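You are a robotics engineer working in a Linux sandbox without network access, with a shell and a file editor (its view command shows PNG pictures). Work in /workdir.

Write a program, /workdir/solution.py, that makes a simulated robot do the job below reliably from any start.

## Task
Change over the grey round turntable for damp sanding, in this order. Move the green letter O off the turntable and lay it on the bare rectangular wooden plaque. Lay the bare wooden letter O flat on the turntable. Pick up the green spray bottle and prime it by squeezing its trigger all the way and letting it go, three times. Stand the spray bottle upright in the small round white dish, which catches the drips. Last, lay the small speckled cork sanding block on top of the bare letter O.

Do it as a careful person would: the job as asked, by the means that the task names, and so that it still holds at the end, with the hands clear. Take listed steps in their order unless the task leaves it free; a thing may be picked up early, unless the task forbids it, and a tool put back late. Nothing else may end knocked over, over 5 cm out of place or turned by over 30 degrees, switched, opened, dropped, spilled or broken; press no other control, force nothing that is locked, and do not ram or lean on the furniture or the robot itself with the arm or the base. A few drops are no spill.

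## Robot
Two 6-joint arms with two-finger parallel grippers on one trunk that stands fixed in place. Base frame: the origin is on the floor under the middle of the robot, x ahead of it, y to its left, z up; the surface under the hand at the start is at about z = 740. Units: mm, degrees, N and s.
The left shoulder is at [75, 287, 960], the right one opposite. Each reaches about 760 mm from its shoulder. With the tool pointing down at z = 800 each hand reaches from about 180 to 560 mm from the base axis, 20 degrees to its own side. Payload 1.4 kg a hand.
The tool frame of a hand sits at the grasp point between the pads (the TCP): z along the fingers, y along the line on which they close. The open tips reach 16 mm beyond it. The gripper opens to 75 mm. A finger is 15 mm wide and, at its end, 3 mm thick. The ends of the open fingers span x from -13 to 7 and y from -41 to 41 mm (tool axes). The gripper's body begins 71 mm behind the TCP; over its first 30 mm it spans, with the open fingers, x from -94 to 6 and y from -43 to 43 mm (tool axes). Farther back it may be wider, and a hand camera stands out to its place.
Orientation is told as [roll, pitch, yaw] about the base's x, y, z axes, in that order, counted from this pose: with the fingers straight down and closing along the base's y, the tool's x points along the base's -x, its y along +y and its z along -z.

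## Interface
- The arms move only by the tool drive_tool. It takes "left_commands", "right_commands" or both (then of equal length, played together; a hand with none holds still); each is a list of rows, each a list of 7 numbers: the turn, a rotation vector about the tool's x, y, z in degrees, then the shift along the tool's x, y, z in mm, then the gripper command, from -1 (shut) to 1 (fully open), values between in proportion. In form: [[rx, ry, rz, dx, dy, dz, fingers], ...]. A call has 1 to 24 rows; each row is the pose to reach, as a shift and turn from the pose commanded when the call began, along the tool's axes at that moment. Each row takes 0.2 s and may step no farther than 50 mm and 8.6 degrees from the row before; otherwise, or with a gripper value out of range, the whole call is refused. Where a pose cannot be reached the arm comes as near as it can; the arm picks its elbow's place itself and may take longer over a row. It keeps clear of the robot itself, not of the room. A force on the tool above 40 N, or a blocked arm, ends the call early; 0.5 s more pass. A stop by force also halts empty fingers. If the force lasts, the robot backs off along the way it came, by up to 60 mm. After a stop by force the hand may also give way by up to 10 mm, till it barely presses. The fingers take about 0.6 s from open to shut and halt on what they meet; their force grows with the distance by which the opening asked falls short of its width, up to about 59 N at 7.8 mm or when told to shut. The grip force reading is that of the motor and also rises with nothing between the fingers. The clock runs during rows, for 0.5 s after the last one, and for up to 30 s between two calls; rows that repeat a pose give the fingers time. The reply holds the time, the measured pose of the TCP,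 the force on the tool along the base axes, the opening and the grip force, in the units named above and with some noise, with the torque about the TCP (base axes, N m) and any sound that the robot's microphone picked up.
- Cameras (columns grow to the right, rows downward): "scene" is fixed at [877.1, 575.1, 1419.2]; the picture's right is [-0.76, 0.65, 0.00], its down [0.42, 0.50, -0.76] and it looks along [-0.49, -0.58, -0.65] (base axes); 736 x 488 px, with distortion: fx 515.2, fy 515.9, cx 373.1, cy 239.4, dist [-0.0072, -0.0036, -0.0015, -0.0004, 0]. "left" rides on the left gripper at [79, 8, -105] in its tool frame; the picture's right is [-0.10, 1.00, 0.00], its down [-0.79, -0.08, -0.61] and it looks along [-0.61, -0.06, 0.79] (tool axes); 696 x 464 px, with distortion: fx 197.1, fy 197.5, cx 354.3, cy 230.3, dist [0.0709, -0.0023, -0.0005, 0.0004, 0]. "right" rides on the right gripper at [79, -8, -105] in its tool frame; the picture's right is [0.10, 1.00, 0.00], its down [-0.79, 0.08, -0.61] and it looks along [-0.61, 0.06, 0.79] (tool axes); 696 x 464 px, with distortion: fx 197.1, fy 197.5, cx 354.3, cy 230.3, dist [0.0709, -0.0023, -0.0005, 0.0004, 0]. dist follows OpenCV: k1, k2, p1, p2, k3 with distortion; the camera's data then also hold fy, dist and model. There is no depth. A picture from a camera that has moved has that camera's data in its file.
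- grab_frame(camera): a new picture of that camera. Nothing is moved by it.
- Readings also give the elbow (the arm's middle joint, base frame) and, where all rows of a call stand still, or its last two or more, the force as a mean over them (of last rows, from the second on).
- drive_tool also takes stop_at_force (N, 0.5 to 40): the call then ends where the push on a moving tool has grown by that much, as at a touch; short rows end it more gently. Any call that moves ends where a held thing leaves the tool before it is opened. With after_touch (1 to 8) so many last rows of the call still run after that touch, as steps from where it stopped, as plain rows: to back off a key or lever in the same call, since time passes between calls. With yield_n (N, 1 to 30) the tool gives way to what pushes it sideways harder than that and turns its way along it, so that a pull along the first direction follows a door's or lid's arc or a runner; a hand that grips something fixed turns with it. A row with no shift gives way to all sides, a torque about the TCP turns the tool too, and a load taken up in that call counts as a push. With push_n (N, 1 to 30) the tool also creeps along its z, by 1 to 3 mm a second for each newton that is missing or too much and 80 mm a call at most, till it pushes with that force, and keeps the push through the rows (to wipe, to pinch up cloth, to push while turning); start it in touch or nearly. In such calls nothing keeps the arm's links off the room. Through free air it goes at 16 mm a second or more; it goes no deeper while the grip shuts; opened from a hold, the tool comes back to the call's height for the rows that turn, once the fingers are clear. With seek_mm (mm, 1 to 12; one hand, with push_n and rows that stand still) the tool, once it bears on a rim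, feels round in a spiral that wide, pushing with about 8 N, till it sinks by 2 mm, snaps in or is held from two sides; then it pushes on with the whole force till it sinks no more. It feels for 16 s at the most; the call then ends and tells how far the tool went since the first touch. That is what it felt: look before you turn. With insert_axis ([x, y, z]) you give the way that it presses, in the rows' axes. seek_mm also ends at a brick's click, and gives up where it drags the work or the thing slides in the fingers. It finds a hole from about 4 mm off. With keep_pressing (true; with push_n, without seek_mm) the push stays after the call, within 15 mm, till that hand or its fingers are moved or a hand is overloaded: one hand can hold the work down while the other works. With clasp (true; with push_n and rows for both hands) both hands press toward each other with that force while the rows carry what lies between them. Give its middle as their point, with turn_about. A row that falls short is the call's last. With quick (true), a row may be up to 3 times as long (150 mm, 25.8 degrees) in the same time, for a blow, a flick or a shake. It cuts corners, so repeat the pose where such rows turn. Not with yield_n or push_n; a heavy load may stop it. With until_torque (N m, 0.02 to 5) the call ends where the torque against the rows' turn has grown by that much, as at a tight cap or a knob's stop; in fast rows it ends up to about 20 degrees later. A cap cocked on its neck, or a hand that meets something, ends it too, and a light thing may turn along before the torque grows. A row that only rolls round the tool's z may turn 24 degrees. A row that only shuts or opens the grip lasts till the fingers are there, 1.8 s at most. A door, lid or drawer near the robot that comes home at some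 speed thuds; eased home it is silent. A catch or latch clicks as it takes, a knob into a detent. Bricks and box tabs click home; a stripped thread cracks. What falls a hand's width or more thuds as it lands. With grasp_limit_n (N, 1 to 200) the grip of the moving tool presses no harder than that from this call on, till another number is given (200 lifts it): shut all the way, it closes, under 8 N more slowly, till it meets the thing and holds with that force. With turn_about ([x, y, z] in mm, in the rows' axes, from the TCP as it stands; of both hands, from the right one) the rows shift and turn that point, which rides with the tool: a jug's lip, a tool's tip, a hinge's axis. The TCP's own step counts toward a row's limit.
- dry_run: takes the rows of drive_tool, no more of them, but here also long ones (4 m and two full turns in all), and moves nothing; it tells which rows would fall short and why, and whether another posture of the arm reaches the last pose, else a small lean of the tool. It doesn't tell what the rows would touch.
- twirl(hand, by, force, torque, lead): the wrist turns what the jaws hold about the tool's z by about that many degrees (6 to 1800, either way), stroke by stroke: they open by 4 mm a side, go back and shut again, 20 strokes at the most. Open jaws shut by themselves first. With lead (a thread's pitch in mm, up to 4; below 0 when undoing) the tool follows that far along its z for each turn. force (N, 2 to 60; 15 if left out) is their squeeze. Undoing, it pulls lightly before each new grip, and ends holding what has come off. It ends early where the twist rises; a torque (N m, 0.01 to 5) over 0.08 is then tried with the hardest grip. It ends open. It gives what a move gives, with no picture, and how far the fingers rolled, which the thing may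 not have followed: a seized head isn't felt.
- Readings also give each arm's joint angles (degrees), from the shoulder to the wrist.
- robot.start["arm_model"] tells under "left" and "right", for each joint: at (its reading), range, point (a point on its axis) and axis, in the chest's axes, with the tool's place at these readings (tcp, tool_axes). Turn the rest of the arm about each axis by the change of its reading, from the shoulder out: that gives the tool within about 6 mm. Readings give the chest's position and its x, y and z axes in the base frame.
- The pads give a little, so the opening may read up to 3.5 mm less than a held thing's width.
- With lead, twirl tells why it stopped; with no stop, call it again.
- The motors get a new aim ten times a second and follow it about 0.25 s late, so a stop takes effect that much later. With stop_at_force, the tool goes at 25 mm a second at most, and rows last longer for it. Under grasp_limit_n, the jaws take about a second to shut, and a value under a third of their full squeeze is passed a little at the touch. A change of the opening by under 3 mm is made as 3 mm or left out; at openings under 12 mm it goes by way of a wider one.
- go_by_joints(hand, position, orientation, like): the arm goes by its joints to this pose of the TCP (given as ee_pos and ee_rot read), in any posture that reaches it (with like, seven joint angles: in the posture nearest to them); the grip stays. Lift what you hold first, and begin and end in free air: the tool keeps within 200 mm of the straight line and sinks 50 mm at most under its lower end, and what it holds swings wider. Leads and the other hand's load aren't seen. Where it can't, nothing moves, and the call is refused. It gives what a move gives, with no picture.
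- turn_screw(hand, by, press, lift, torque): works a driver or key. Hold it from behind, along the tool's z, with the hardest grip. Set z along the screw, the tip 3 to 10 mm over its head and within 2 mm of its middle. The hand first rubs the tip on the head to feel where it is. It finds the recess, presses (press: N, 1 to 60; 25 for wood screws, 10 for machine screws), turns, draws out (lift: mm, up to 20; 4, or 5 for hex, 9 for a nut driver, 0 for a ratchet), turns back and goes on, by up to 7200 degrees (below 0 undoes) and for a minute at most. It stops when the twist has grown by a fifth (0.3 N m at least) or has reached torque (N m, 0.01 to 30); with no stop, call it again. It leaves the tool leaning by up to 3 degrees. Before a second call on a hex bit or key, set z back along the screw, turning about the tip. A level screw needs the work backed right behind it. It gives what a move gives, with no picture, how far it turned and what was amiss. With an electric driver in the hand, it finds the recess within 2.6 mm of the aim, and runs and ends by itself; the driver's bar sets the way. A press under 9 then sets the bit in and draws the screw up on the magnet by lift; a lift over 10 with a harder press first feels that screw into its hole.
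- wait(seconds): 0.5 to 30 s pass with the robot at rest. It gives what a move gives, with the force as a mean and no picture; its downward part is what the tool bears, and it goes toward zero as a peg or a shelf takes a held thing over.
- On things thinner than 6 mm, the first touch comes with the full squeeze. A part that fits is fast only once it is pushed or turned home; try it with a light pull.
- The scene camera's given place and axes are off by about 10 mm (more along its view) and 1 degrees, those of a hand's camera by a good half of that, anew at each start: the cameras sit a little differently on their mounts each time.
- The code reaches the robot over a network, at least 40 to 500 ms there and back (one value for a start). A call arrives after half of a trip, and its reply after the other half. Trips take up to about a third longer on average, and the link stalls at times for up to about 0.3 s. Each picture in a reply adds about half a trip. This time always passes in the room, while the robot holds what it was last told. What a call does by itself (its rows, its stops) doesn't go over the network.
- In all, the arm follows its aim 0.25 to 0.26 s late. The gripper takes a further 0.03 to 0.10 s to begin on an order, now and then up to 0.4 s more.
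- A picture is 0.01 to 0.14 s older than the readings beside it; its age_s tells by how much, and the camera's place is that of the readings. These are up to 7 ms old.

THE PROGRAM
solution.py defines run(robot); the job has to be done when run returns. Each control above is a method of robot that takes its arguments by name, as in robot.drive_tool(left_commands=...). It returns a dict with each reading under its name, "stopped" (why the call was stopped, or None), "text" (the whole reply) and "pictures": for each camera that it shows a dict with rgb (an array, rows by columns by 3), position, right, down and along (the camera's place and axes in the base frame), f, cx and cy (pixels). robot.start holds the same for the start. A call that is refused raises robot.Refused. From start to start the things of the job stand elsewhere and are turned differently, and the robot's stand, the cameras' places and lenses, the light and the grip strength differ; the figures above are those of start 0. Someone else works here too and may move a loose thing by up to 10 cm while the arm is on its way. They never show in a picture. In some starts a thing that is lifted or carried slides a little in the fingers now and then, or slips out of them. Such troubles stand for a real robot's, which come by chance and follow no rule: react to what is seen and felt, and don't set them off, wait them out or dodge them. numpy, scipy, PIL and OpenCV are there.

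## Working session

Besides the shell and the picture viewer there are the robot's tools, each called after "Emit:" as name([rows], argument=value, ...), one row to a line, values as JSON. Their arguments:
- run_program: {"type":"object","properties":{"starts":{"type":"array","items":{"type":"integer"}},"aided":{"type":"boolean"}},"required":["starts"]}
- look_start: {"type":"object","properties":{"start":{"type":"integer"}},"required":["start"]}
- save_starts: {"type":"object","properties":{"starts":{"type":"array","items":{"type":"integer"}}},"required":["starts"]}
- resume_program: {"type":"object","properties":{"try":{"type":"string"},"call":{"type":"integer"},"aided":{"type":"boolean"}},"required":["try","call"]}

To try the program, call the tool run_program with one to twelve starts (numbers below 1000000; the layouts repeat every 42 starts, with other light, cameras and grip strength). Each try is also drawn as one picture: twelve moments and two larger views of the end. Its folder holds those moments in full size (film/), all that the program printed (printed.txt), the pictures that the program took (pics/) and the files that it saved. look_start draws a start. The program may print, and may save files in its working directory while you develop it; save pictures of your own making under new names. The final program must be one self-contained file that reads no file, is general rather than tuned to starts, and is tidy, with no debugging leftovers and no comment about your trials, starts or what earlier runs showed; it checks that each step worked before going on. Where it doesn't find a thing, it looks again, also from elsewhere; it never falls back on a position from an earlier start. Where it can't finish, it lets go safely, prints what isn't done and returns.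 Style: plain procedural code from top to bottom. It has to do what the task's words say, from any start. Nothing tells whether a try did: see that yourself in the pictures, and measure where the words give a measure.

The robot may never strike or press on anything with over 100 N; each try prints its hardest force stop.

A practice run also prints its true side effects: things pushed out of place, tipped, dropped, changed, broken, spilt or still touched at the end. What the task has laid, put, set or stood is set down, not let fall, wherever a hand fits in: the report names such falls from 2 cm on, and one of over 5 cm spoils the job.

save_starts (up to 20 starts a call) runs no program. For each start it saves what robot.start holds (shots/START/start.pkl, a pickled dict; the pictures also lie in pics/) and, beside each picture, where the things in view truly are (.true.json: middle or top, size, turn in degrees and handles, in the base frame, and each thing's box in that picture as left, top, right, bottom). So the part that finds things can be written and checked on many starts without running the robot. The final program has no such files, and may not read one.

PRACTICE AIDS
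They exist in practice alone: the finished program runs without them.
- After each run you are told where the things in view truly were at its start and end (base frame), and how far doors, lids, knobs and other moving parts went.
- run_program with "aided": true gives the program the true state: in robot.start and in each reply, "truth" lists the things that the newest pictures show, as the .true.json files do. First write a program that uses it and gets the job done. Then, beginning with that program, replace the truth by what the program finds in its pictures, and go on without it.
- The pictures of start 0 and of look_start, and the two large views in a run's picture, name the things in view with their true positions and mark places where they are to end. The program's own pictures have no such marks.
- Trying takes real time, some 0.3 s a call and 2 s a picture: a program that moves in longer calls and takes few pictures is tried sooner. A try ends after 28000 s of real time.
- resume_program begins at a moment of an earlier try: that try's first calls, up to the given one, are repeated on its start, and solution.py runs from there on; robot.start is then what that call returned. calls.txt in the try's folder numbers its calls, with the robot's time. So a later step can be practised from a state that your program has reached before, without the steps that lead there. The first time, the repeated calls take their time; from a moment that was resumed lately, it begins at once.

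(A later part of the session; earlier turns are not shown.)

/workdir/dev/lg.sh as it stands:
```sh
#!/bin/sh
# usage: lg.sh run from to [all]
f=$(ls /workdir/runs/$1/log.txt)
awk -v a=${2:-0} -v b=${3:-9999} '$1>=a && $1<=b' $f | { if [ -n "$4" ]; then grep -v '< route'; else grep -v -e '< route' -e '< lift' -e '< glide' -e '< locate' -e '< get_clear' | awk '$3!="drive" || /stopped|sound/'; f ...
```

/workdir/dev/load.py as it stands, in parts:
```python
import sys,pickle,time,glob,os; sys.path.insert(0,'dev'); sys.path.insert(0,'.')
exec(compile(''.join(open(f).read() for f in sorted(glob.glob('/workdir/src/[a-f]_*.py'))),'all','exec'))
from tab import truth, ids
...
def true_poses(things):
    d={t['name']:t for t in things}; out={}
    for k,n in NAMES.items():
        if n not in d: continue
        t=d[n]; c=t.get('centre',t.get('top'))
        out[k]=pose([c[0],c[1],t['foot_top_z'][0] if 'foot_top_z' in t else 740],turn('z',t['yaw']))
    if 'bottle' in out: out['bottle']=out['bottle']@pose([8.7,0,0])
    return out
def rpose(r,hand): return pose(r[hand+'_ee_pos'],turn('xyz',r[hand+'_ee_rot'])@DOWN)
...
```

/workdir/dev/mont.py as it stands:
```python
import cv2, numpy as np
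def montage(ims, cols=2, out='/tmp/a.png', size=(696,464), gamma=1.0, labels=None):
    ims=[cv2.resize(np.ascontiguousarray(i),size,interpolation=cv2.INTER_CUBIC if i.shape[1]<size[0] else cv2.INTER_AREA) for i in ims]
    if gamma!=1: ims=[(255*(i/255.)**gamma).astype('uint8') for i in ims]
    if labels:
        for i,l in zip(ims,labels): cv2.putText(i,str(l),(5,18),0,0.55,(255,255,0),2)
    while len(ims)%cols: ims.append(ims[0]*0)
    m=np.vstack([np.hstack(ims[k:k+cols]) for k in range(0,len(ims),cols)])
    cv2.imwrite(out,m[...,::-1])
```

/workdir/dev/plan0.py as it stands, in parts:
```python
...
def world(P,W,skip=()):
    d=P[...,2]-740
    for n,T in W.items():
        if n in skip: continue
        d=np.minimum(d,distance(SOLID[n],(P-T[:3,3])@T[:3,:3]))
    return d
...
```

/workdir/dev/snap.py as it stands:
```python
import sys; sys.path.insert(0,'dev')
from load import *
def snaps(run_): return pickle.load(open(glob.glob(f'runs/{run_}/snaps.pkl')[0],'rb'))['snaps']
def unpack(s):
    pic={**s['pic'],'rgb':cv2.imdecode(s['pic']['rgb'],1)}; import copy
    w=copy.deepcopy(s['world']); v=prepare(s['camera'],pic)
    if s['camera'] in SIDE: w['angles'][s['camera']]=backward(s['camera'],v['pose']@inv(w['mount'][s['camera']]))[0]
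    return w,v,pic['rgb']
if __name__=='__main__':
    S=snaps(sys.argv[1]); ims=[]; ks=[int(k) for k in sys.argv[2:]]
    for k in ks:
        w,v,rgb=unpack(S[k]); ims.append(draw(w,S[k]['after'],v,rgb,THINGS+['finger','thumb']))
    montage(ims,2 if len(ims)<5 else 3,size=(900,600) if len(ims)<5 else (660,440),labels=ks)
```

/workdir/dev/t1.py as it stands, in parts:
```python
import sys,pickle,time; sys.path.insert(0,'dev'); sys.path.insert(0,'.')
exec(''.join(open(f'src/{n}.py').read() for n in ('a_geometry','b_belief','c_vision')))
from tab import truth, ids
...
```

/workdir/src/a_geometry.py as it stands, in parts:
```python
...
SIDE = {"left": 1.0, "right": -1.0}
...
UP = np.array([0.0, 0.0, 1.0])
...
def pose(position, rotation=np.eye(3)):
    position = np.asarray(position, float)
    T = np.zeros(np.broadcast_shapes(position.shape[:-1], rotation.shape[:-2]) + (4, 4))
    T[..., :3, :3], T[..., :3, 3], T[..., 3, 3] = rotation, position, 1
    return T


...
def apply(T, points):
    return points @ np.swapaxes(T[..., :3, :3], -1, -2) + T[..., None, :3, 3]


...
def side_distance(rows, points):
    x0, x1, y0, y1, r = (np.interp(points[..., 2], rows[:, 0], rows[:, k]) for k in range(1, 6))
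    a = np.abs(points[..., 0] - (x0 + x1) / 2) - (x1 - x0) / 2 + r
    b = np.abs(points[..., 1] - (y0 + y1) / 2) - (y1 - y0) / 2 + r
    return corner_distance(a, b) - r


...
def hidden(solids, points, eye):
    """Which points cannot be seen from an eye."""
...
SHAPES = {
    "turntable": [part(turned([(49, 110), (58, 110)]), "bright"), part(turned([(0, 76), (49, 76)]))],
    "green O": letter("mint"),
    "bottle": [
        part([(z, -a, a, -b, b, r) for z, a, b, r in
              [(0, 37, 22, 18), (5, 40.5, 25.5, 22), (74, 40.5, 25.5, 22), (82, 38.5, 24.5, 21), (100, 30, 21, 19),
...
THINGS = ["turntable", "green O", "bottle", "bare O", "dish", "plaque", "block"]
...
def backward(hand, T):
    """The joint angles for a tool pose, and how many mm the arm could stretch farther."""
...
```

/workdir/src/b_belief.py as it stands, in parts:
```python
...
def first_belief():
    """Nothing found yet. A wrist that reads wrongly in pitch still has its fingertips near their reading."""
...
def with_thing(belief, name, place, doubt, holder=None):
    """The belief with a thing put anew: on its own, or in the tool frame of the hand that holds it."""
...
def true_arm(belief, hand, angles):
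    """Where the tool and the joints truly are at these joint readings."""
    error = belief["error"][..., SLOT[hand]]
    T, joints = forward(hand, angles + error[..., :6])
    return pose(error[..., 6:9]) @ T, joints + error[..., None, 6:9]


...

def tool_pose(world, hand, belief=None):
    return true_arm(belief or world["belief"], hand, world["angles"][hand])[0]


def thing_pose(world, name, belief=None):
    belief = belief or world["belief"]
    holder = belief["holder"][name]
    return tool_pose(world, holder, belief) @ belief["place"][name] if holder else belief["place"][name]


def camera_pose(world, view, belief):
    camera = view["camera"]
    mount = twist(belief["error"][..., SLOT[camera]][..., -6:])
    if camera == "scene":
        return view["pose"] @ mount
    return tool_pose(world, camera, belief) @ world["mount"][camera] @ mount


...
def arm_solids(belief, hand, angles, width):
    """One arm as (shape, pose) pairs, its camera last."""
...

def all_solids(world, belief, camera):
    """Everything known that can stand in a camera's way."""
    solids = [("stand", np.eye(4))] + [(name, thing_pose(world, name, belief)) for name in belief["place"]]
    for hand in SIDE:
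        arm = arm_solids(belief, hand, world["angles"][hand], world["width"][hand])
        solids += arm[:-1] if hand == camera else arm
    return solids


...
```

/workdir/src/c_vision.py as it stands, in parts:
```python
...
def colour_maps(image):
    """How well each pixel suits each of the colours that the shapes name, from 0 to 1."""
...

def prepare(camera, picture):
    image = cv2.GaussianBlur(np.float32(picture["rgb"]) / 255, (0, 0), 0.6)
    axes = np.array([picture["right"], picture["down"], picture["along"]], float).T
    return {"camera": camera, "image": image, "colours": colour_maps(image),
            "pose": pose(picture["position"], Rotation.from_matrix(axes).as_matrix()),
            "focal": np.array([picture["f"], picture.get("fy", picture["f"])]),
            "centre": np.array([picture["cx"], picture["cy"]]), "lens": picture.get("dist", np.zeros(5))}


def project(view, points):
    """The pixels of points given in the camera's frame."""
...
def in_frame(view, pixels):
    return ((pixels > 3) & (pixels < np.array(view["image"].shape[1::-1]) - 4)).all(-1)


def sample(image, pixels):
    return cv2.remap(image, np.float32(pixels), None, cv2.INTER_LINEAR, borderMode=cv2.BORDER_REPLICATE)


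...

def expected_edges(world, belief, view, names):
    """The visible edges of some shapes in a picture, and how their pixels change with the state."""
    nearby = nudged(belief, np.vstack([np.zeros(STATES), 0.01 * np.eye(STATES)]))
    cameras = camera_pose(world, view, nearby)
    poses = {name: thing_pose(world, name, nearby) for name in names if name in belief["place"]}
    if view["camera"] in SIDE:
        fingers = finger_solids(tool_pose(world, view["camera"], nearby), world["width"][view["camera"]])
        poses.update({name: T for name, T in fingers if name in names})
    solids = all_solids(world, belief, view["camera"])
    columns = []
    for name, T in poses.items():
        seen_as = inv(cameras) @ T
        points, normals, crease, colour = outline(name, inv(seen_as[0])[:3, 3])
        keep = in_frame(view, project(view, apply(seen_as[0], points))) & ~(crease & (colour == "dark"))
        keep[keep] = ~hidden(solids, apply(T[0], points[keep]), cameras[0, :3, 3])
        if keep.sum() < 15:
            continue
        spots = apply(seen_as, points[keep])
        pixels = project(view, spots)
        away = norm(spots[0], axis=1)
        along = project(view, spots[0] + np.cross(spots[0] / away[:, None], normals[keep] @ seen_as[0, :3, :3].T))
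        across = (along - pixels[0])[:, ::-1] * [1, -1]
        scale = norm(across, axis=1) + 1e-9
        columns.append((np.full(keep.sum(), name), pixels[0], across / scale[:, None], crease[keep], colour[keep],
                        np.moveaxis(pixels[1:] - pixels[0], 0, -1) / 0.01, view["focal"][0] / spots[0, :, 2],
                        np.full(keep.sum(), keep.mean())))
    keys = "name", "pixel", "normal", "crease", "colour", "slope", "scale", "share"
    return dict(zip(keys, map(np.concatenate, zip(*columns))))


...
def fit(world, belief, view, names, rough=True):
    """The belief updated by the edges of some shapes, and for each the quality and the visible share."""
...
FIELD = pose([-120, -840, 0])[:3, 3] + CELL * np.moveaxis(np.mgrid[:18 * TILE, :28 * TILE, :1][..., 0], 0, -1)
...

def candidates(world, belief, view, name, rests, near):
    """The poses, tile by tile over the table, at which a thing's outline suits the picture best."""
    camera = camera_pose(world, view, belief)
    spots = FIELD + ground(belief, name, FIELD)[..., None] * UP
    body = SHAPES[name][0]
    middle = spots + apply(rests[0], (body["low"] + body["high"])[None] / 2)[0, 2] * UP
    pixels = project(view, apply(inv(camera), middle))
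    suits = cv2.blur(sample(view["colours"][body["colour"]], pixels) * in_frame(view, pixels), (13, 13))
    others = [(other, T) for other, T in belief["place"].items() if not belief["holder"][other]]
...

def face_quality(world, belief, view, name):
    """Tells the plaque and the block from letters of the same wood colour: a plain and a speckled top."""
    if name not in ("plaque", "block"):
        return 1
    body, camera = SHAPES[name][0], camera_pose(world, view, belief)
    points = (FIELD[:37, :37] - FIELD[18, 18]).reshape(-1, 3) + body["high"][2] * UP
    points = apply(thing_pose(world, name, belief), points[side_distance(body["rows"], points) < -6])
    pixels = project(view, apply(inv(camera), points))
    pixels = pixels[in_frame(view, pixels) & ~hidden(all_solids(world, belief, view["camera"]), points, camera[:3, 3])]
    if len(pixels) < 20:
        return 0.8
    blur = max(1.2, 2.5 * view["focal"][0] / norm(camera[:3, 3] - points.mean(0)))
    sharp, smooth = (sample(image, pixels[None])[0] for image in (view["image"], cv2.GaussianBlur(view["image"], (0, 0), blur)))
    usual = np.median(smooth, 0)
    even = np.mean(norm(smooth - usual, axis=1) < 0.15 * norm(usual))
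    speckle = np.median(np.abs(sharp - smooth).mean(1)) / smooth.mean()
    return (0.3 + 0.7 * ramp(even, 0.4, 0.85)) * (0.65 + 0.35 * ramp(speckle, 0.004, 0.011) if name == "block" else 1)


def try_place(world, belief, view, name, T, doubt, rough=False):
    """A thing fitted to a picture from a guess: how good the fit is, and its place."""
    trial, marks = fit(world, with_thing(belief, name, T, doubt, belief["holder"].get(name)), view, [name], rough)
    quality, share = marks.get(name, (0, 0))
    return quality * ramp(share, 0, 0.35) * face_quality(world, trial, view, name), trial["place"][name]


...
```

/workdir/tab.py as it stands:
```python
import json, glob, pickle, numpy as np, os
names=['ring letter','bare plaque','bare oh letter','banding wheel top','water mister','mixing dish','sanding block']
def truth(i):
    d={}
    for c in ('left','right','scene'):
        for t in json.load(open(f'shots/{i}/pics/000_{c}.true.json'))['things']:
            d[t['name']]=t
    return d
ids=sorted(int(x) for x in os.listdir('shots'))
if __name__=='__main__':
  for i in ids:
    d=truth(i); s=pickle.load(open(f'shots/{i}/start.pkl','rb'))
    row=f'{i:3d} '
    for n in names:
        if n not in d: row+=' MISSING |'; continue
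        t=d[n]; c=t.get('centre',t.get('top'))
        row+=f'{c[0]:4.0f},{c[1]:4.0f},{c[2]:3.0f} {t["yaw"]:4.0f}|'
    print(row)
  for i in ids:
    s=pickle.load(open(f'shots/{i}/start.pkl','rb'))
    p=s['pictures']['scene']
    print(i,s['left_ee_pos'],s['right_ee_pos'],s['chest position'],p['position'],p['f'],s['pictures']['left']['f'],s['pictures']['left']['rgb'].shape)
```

View /tmp/a.png

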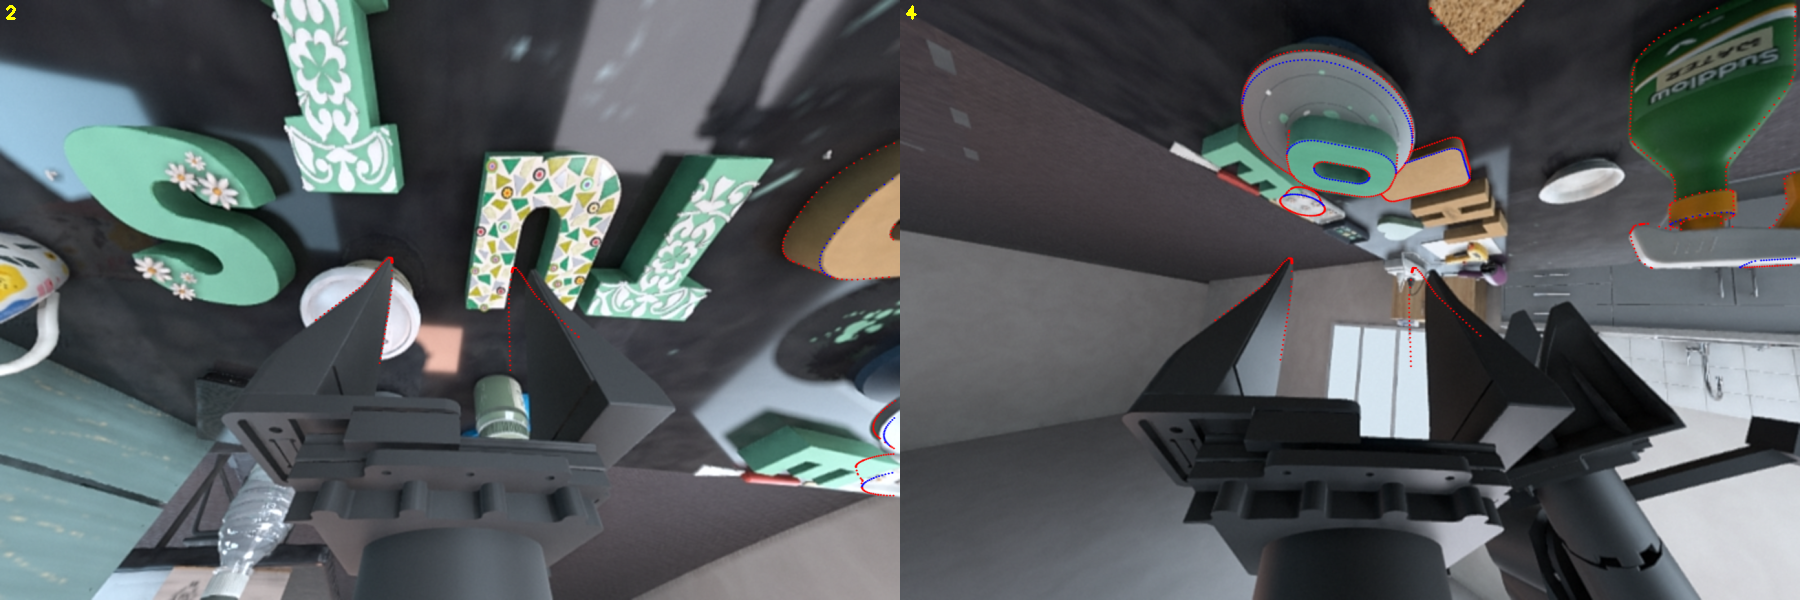

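```bash
cd /workdir && export OMP_NUM_THREADS=1 && W=110 dev/lg.sh 010_start33 141 165 | grep look; cat > /tmp/x.py <<'E'
import sys; sys.path.insert(0,'dev')
from snap import *
S=snaps('010_start33'); ims=[]
for k in (44,47,50,51):
    w,v,rgb=unpack(S[k]); ims.append(rgb)
montage(ims,2,size=(900,600),labels=[44,47,50,51])
print([t for t in (S[51]['truth']['things'] if isinstance(S[51]['truth'],dict) else S[51]['truth']) if 'wheel' in t['name'] or 'block' in t['name']])
E
python /tmp/x.py
```

```text
144 271.4 look#46 left want [blo] seen gre bar pla blo | gre(-6,-1,-0) bar(-6,-1,-0) pla(-7,-0,-1) blo(-2,1,-2
147 278.0 look#47 scene want [blo, bar] seen tur gre bot bar dis blo | gre(-6,-1,-0) bar(-6,-1,-0) pla(-6,-0,-
148 278.0 look#48 left want [blo, bar] seen tur bar blo | gre(-6,-1,-0) bar(-6,-1,-0) pla(-6,-0,-1) blo(-3,-3,
150 281.4 look#49 left want [blo, bar] seen tur bar | gre(-6,-1,-0) bar(-6,-1,-0) pla(-6,-0,-1) blo(-4,-4,-1 t
155 289.9 look#50 left want [blo] seen tur bar blo | gre(-6,-1,-0) bar(-6,-1,-0) pla(-6,-0,-1) blo(71,-151,-88
156 289.9 look#51 scene want [blo] seen tur gre bot bar dis | gre(-6,-1,-0) bar(-6,-1,-0) pla(-6,-0,-1) blo(71
159 297.1 look#52 left want [blo] seen tur | gre(-6,-1,-0) bar(-6,-1,-0) pla(-6,-0,-1) blo(71,-150,-88) dis(-6
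162 302.2 look#53 left want [blo] seen tur gre pla | gre(-5,-1,-0) bar(-6,-1,-0) pla(-6,-0,-1) blo(71,-150,-88
[{'name': 'banding wheel top', 'top': [540.0, 310.0, 798.0], 'size': [152.0, 152.0], 'yaw': -85.0}, {'name': 'sanding block', 'centre': [538.0, 311.0, 844.0], 'size': [110.0, 62.0, 30.0], 'yaw': 120.0, 'tilt': 0, 'foot_top_z': [829.0, 859.0]}, {'name': 'banding wheel head', 'centre': [540.0, 310.0, 792.0], 'handles': [[432.0, 300.0, 793.0]], 'moves': 'turns', 'axis': [0.0, 0.0, 1.0], 'pivot': [540.0, 310.0, 739.0], 'now': 5.1, 'shut_open': [0.0, 360.0]}]
```

View /tmp/a.png

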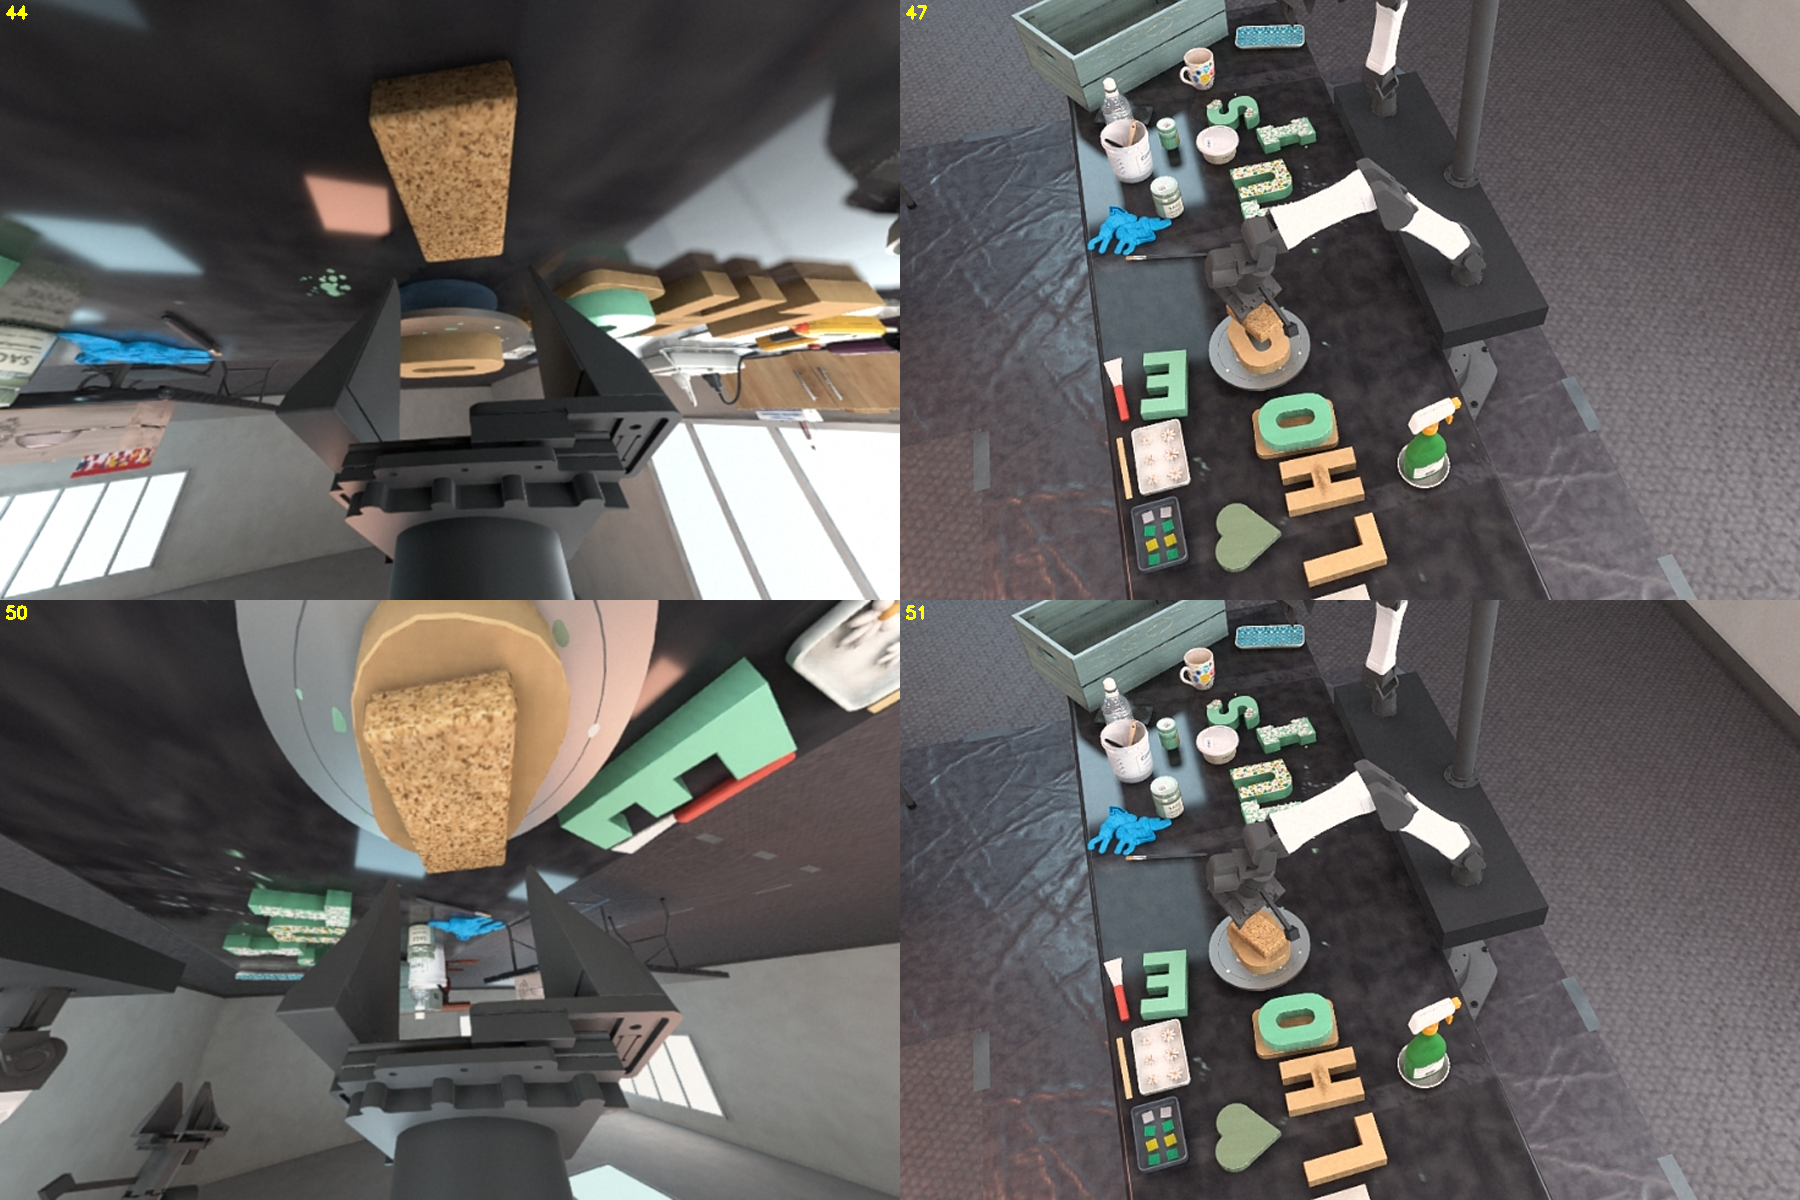

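```bash
cd /workdir && grep -h -e stopped -e sound runs/010_*/log.txt | sed 's/  */ /g' | cut -c1-200 | grep -v "force on the tool changed" | head; grep -h -B3 -A3 "slipped" runs/010_start1/log.txt | sed 's/  */ /g' | cut -c1-190 | head -24; cat dev/lag.py; cat dev/t7.py
```

```text
 43 117.9 drive l 10 [656.7 60.6 885.8] w 0.0 f 41.8 [ 0. 0.9 -0.1] stopped in row 10 (left hand): the held thing left the tool; the comma 
 82 200.2 drive r 9 [ 514. -230.3 800.1] w 0.0 f 42.6 [0.3 0.2 1.2] stopped in row 9 (right hand): the held thing left the tool; the comma 
 41 112.4 < glide ['left'] miss [-1.2 0.5 -0.2] 0.2deg 0.0s
 42 114.5 drive l 2 [650.4 61.5 824.4] w 45.4 f 54.4 [-0.6 0. 3.2] 
 43 117.9 drive l 10 [656.7 60.6 885.8] w 0.0 f 41.8 [ 0. 0.9 -0.1] stopped in row 10 (left hand): the held thing left the tool; the comma 
 43 117.9 !! lift RuntimeError('the green O slipped out of the left hand')
 43 117.9 !! pick RuntimeError('the green O slipped out of the left hand')
 44 119.7 drive l 2 [656.6 60.4 885.9] w 59.9 f 0.0 [-0.4 -0.5 -0.4] 
 44 119.7 < get_clear [] 0.0s
 45 119.7 look#16 scene want ['pla', 'gre'] seen tur gre bot bar dis pla blo | gre(2,-4,0) bar(-1,-4,-0) pla(2,-3,-1) blo(-2,-3,-0) dis(3,-2,0) 0.3s
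--
 80 195.1 < glide ['right'] miss [0.2 1.4 0.3] 0.3deg 0.0s
 81 196.7 drive r 2 [ 517. -227.9 753.3] w 35.7 f 54.5 [ 1.2 -0.3 2.8] 
 82 200.2 drive r 9 [ 514. -230.3 800.1] w 0.0 f 42.6 [0.3 0.2 1.2] stopped in row 9 (right hand): the held thing left the tool; the comma 
 82 200.2 !! lift RuntimeError('the bare O slipped out of the right hand')
 82 200.2 !! pick RuntimeError('the bare O slipped out of the right hand')
 83 201.7 drive l 2 [ 226.3 505.2 1050.1] w 61.0 f 0.0 [0.4 0.2 0. ] 
 84 203.4 drive r 2 [ 514.9 -229.8 801.1] w 59.7 f 0.1 [-0.1 0.8 -0.1] 
 84 203.4 < get_clear [] 0.0s
import sys; sys.path.insert(0,'dev')
from load import *
for run_ in sys.argv[1:]:
  S=pickle.load(open(f'runs/{run_}/snaps.pkl','rb'))['snaps']
  for k,s in enumerate(S):
    h=s['camera']; w=s['world']
    if h=='scene': continue
    q=w['angles'][h]; lag=backward(h,w['aim'][h])[0]-q; name=held(w,h); tq=''
    if name:
        com=np.array([0,0,15 if name!='bottle' else 70.]); P=w['belief']['place'][name]
        f=lambda q:apply(forward(h,q)[0]@P,com[None])[...,0,2]
        tq=(f(q+0.01*np.eye(6))-f(q))/0.01*57.3
    print(k,h[0],name,q,'lag',lag,'cart',w['aim'][h][:3,3]-forward(h,q)[0][:3,3],tq,sag(w,h,q))
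import sys; sys.path.insert(0,'dev')
from load import *
def job(i):
    s=pickle.load(open(f'shots/{i}/start.pkl','rb')); w=mkworld(s); W=true_poses(truth(i).values()); t=time.time()
    V=[prepare(c,s['pictures'][c]) for c in ('scene','left','right')]
    for v in V: study(w,v,[n for n in THINGS if len(w['witnesses'][n])<2 and (v is V[0] or not w['witnesses'][n])],True)
    for v in V: carve(w,v)
    chart_clutter(w); P=w['belief']['place']; w['first places']=[T[:2,3] for T in P.values()]
    pickle.dump(w,open(f'/tmp/w{i}.pkl','wb'))
    return f'{i:2d} '+'|'.join(f'{n[:3]} {len(w["witnesses"][n])} '+('%3.0f %3.0f'%perr(n,P[n],W[n]) if n in P and n in W else '   -   ') for n in THINGS)+f' {w["belief"]["error"][[9,12,24,27]]} {time.time()-t:.0f}s'
if __name__=='__main__':
    from multiprocessing import Pool
    for l in Pool(2).imap(job,ids): print(l)
```

```bash
cd /workdir && cp -r src src_v1 && python - <<'E'
import re
def sub(path, old, new, n=1):
    s=open(path).read(); assert s.count(old)>=1,(path,old); 
    if n==1: assert s.count(old)==1,(path,old,s.count(old))
    open(path,'w').write(s.replace(old,new))
B='src/b_belief.py'
sub(B,'''def tool_pose(world, hand, belief=None):
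    return true_arm(belief or world["belief"], hand, world["angles"][hand])[0]


def thing_pose(world, name, belief=None):
    belief = belief or world["belief"]
    holder = belief["holder"][name]
    return tool_pose(world, holder, belief) @ belief["place"][name] if holder else belief["place"][name]


def camera_pose(world, view, belief):
''','''def tool_pose(moment, hand, belief=None):
    """Where a tool is in the world as it is now, or as it was when a picture was taken."""
    return true_arm(belief or moment["belief"], hand, moment["angles"][hand])[0]


def thing_pose(moment, name, belief=None):
    belief = belief or moment["belief"]
    holder = belief["holder"][name]
    return tool_pose(moment, holder, belief) @ belief["place"][name] if holder else belief["place"][name]


def camera_pose(view, belief):
''')
sub(B,'''    return tool_pose(world, camera, belief) @ world["mount"][camera] @ mount''','''    return tool_pose(view, camera, belief) @ view["mount"] @ mount''')
sub(B,'''def all_solids(world, belief, camera):
    """Everything known that can stand in a camera's way."""
    solids = [("stand", np.eye(4))] + [(name, thing_pose(world, name, belief)) for name in belief["place"]]
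    for hand in SIDE:
        arm = arm_solids(belief, hand, world["angles"][hand], world["width"][hand])
        solids += arm[:-1] if hand == camera else arm
    return solids
''','''def all_solids(view, belief):
    """Everything known that can stand in a camera's way."""
    solids = [("stand", np.eye(4))] + [(name, thing_pose(view, name, belief)) for name in belief["place"]]
    for hand in SIDE:
        arm = arm_solids(belief, hand, view["angles"][hand], view["width"][hand])
        solids += arm[:-1] if hand == view["camera"] else arm
    return solids
''')
C='src/c_vision.py'
s=open(C).read()
s=s.replace('camera_pose(world, view,','camera_pose(view,').replace('all_solids(world, belief, view["camera"])','all_solids(view, belief)')
for f in ('expected_edges','fit','candidates','face_quality','try_place'):
    s=s.replace(f+'(world, ',f+'(')
s=s.replace('thing_pose(world, name, nearby)','thing_pose(view, name, nearby)').replace('tool_pose(world, view["camera"], nearby), world["width"]','tool_pose(view, view["camera"], nearby), view["width"]')
open(C,'w').write(s)
sub(C,'''def prepare(camera, picture):
    image = cv2.GaussianBlur(np.float32(picture["rgb"]) / 255, (0, 0), 0.6)
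    axes = np.array([picture["right"], picture["down"], picture["along"]], float).T
    return {"camera": camera, "image": image, "colours": colour_maps(image),
            "pose": pose(picture["position"], Rotation.from_matrix(axes).as_matrix()),
            "focal": np.array([picture["f"], picture.get("fy", picture["f"])]),
            "centre": np.array([picture["cx"], picture["cy"]]), "lens": picture.get("dist", np.zeros(5))}
''','''def picture_pose(picture):
    axes = np.array([picture["right"], picture["down"], picture["along"]], float).T
    return pose(picture["position"], Rotation.from_matrix(axes).as_matrix())


def prepare(world, camera, picture):
    """A view: a picture with its colour maps, its lens and the arms' readings at its time."""
    image = cv2.GaussianBlur(np.float32(picture["rgb"]) / 255, (0, 0), 0.6)
    T, mount = picture_pose(picture), world["mount"].get(camera)
    if camera in SIDE:
        world["angles"][camera] = backward(camera, T @ inv(mount))[0]
    return {"camera": camera, "image": image, "colours": colour_maps(image), "pose": T, "mount": mount,
            "angles": dict(world["angles"]), "width": dict(world["width"]),
            "focal": np.array([picture["f"], picture.get("fy", picture["f"])]),
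            "centre": np.array([picture["cx"], picture["cy"]]), "lens": picture.get("dist", np.zeros(5))}
''')
E
cat > /tmp/x.py <<'E'
import sys; sys.path.insert(0,'dev')
import pickle,cv2,numpy as np
from mont import montage
def speck(rgb):
    image = cv2.GaussianBlur(np.float32(rgb) / 255, (0, 0), 0.6)
    light=image.mean(2); fine=np.abs(light-cv2.GaussianBlur(light,(0,0),1.5))/(light+0.1)
    return cv2.medianBlur(np.uint8(np.clip(fine*5000,0,255)),9)
ims=[]
for r,ks in (('010_start33',(0,3,49,50,51,44)),('010_start1',(0,4,6)),('010_start0',(0,3,4))):
    S=pickle.load(open(f'runs/{r}/snaps.pkl','rb'))['snaps']
    for k in ks:
        rgb=cv2.imdecode(S[k]['pic']['rgb'],1); m=speck(rgb)
        hue,rich,val=cv2.split(cv2.cvtColor(np.float32(rgb)/255,cv2.COLOR_RGB2HSV)); tan=(hue>15)&(hue<55)&(rich>0.2)&(val>0.25)
        o=rgb//3; o[tan]=cv2.applyColorMap(np.uint8(np.clip(m*2.0,0,255)),cv2.COLORMAP_JET)[...,::-1][tan]; ims.append(o)
montage(ims,3,size=(660,440))
E
python /tmp/x.py
```

```text
(no output)
```

View /tmp/a.png

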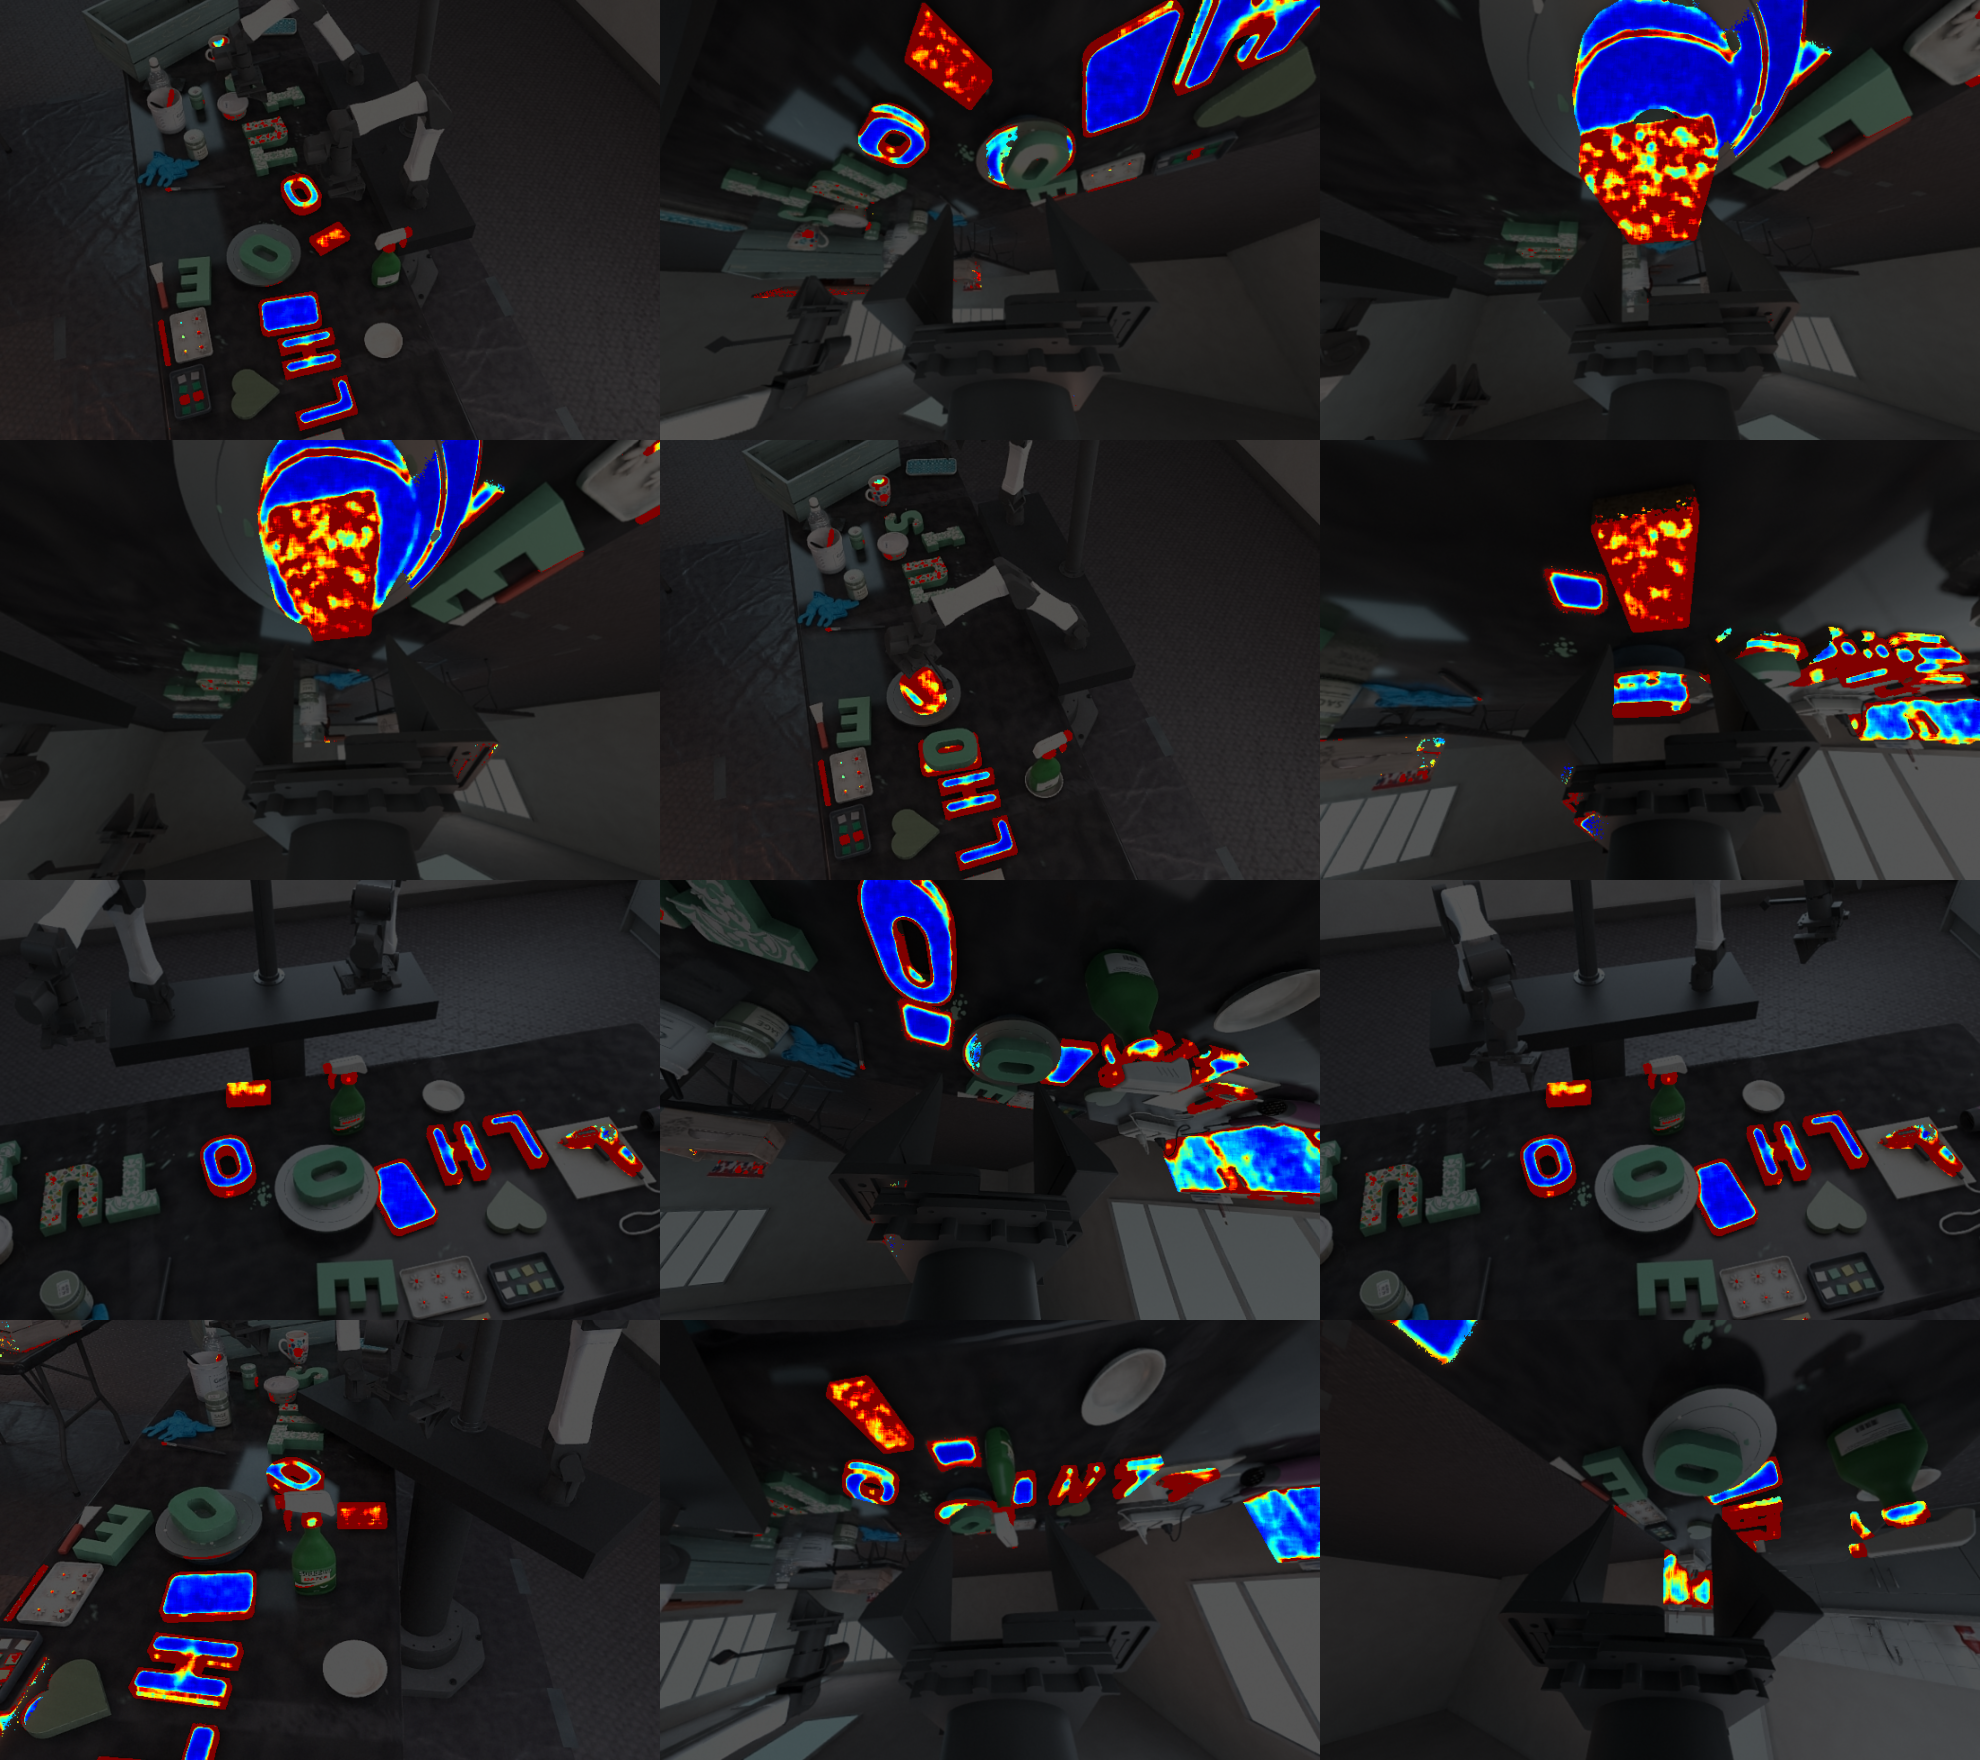

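```bash
cd /workdir && export OMP_NUM_THREADS=1 && cat > dev/ed.py <<'E'
def sub(path, old, new):
    path='/workdir/src/'+{'a':'a_geometry','b':'b_belief','c':'c_vision','d':'d_plan','e':'e_motion','f':'f_job'}[path]+'.py' if len(path)==1 else path
    s=open(path).read(); assert s.count(old)==1,(path,old,s.count(old))
    open(path,'w').write(s.replace(old,new))
def between(path, first, last, new):
    """replace from the start of `first` up to (not including) `last`"""
    path='/workdir/src/'+{'a':'a_geometry','b':'b_belief','c':'c_vision','d':'d_plan','e':'e_motion','f':'f_job'}[path]+'.py' if len(path)==1 else path
    s=open(path).read(); assert s.count(first)==1,(first,s.count(first)); i=s.index(first); j=s.index(last,i+1) if last else len(s)
    open(path,'w').write(s[:i]+new+s[j:])
E
cat > /tmp/x.py <<'E'
import sys; sys.path.insert(0,'dev')
from load import *
def speck(image):
    light=image.mean(2); fine=np.abs(light-cv2.medianBlur(light,5))/(light+0.1)
    return cv2.blur(fine,(5,5))*1000
def job(i):
    s=pickle.load(open(f'shots/{i}/start.pkl','rb')); W=true_poses(truth(i).values())
    w={'angles':{h:backward(h,rpose(s,h))[0] for h in SIDE},'width':{h:s[h+'_width'] for h in SIDE},'mount':{h:inv(rpose(s,h))@picture_pose(s['pictures'][h]) for h in SIDE}}
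    b=first_belief()
    for n,T in W.items(): b=with_thing(b,n,T,[1,1,.5,.3,.3,1])
    out=[]
    for c in ('scene','left','right'):
        v=prepare(w,c,s['pictures'][c]); b2,m=fit(b,v,THINGS); sp=speck(v['image']); cam=camera_pose(v,b2)
        for n in ('block','plaque','bare O'):
            if n in m and m[n][0]>0.3 and m[n][1]>0.5:
                body=SHAPES[n][0]; p=(FIELD[:37,:37]-FIELD[18,18]).reshape(-1,3)+(body['high'][2]-.2)*UP
                side=side_distance(body['rows'],p)
                if body['hole'] is not None: side=np.maximum(side,-side_distance(body['hole'],p))
                p=apply(b2['place'][n],p[side<-5]); px=project(v,apply(inv(cam),p)); px=px[in_frame(v,px)&~hidden(all_solids(v,b2),p,cam[:3,3])]
                if len(px)>20: out.append((n,c=='scene',i,norm(cam[:3,3]-p.mean(0))/v['focal'][0],*np.percentile(sample(sp,px[None])[0],[20,50,80])))
    return out
from multiprocessing import Pool
R=sum(Pool(2).map(job,ids),[])
for n in ('block','plaque','bare O'):
  for sc in (True,False):
    a=np.array([r[3:] for r in R if r[0]==n and r[1]==sc]); print(n,sc,len(a),'p20',np.percentile(a[:,1],[0,10,50,90,100]),'p50',np.percentile(a[:,2],[0,10,50,90,100]),'p80',np.percentile(a[:,3],[0,10,50,90,100]))
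print(sorted([(round(float(r[5]),1),r[1],r[2],round(float(r[3]),1)) for r in R if r[0]=='block'])[:8])
E
python /tmp/x.py
```

```text
block True 46 p20 [ 9.9 16.2 22.1 29.5 34.8] p50 [12.8 20.4 28.1 37.6 43.8] p80 [15.2 25.3 35.2 47.9 53.9]
block False 78 p20 [ 7.6 10.7 16.1 28.5 36.1] p50 [10.7 14.2 21.8 35.9 48. ] p80 [13.4 18.3 28.2 45.9 62.1]
plaque True 46 p20 [0.7 1.5 2.2 3.8 4.9] p50 [0.9 2.  2.7 4.6 5.9] p80 [1.2 2.4 3.4 5.7 7.2]
plaque False 42 p20 [0.9 1.5 2.7 3.9 4.8] p50 [1.2 2.  3.5 5.  5.8] p80 [2.1 3.  5.  7.1 8.8]
bare O True 46 p20 [1.7 2.2 2.9 4.9 5.7] p50 [2.4 2.8 3.8 6.5 7.3] p80 [ 3.6  4.   5.3  8.7 11. ]
bare O False 81 p20 [1.2 1.8 2.6 4.  5.6] p50 [1.5 2.3 3.4 5.  7. ] p80 [ 2.1  3.1  4.7  7.3 12.6]
[(10.7, False, 30, 2.9), (10.7, False, 31, 3.4), (11.7, False, 22, 2.3), (12.8, False, 13, 2.3), (12.8, True, 4, 2.2), (13.4, False, 5, 1.9), (13.6, False, 19, 3.2), (13.7, False, 25, 2.3)]
```

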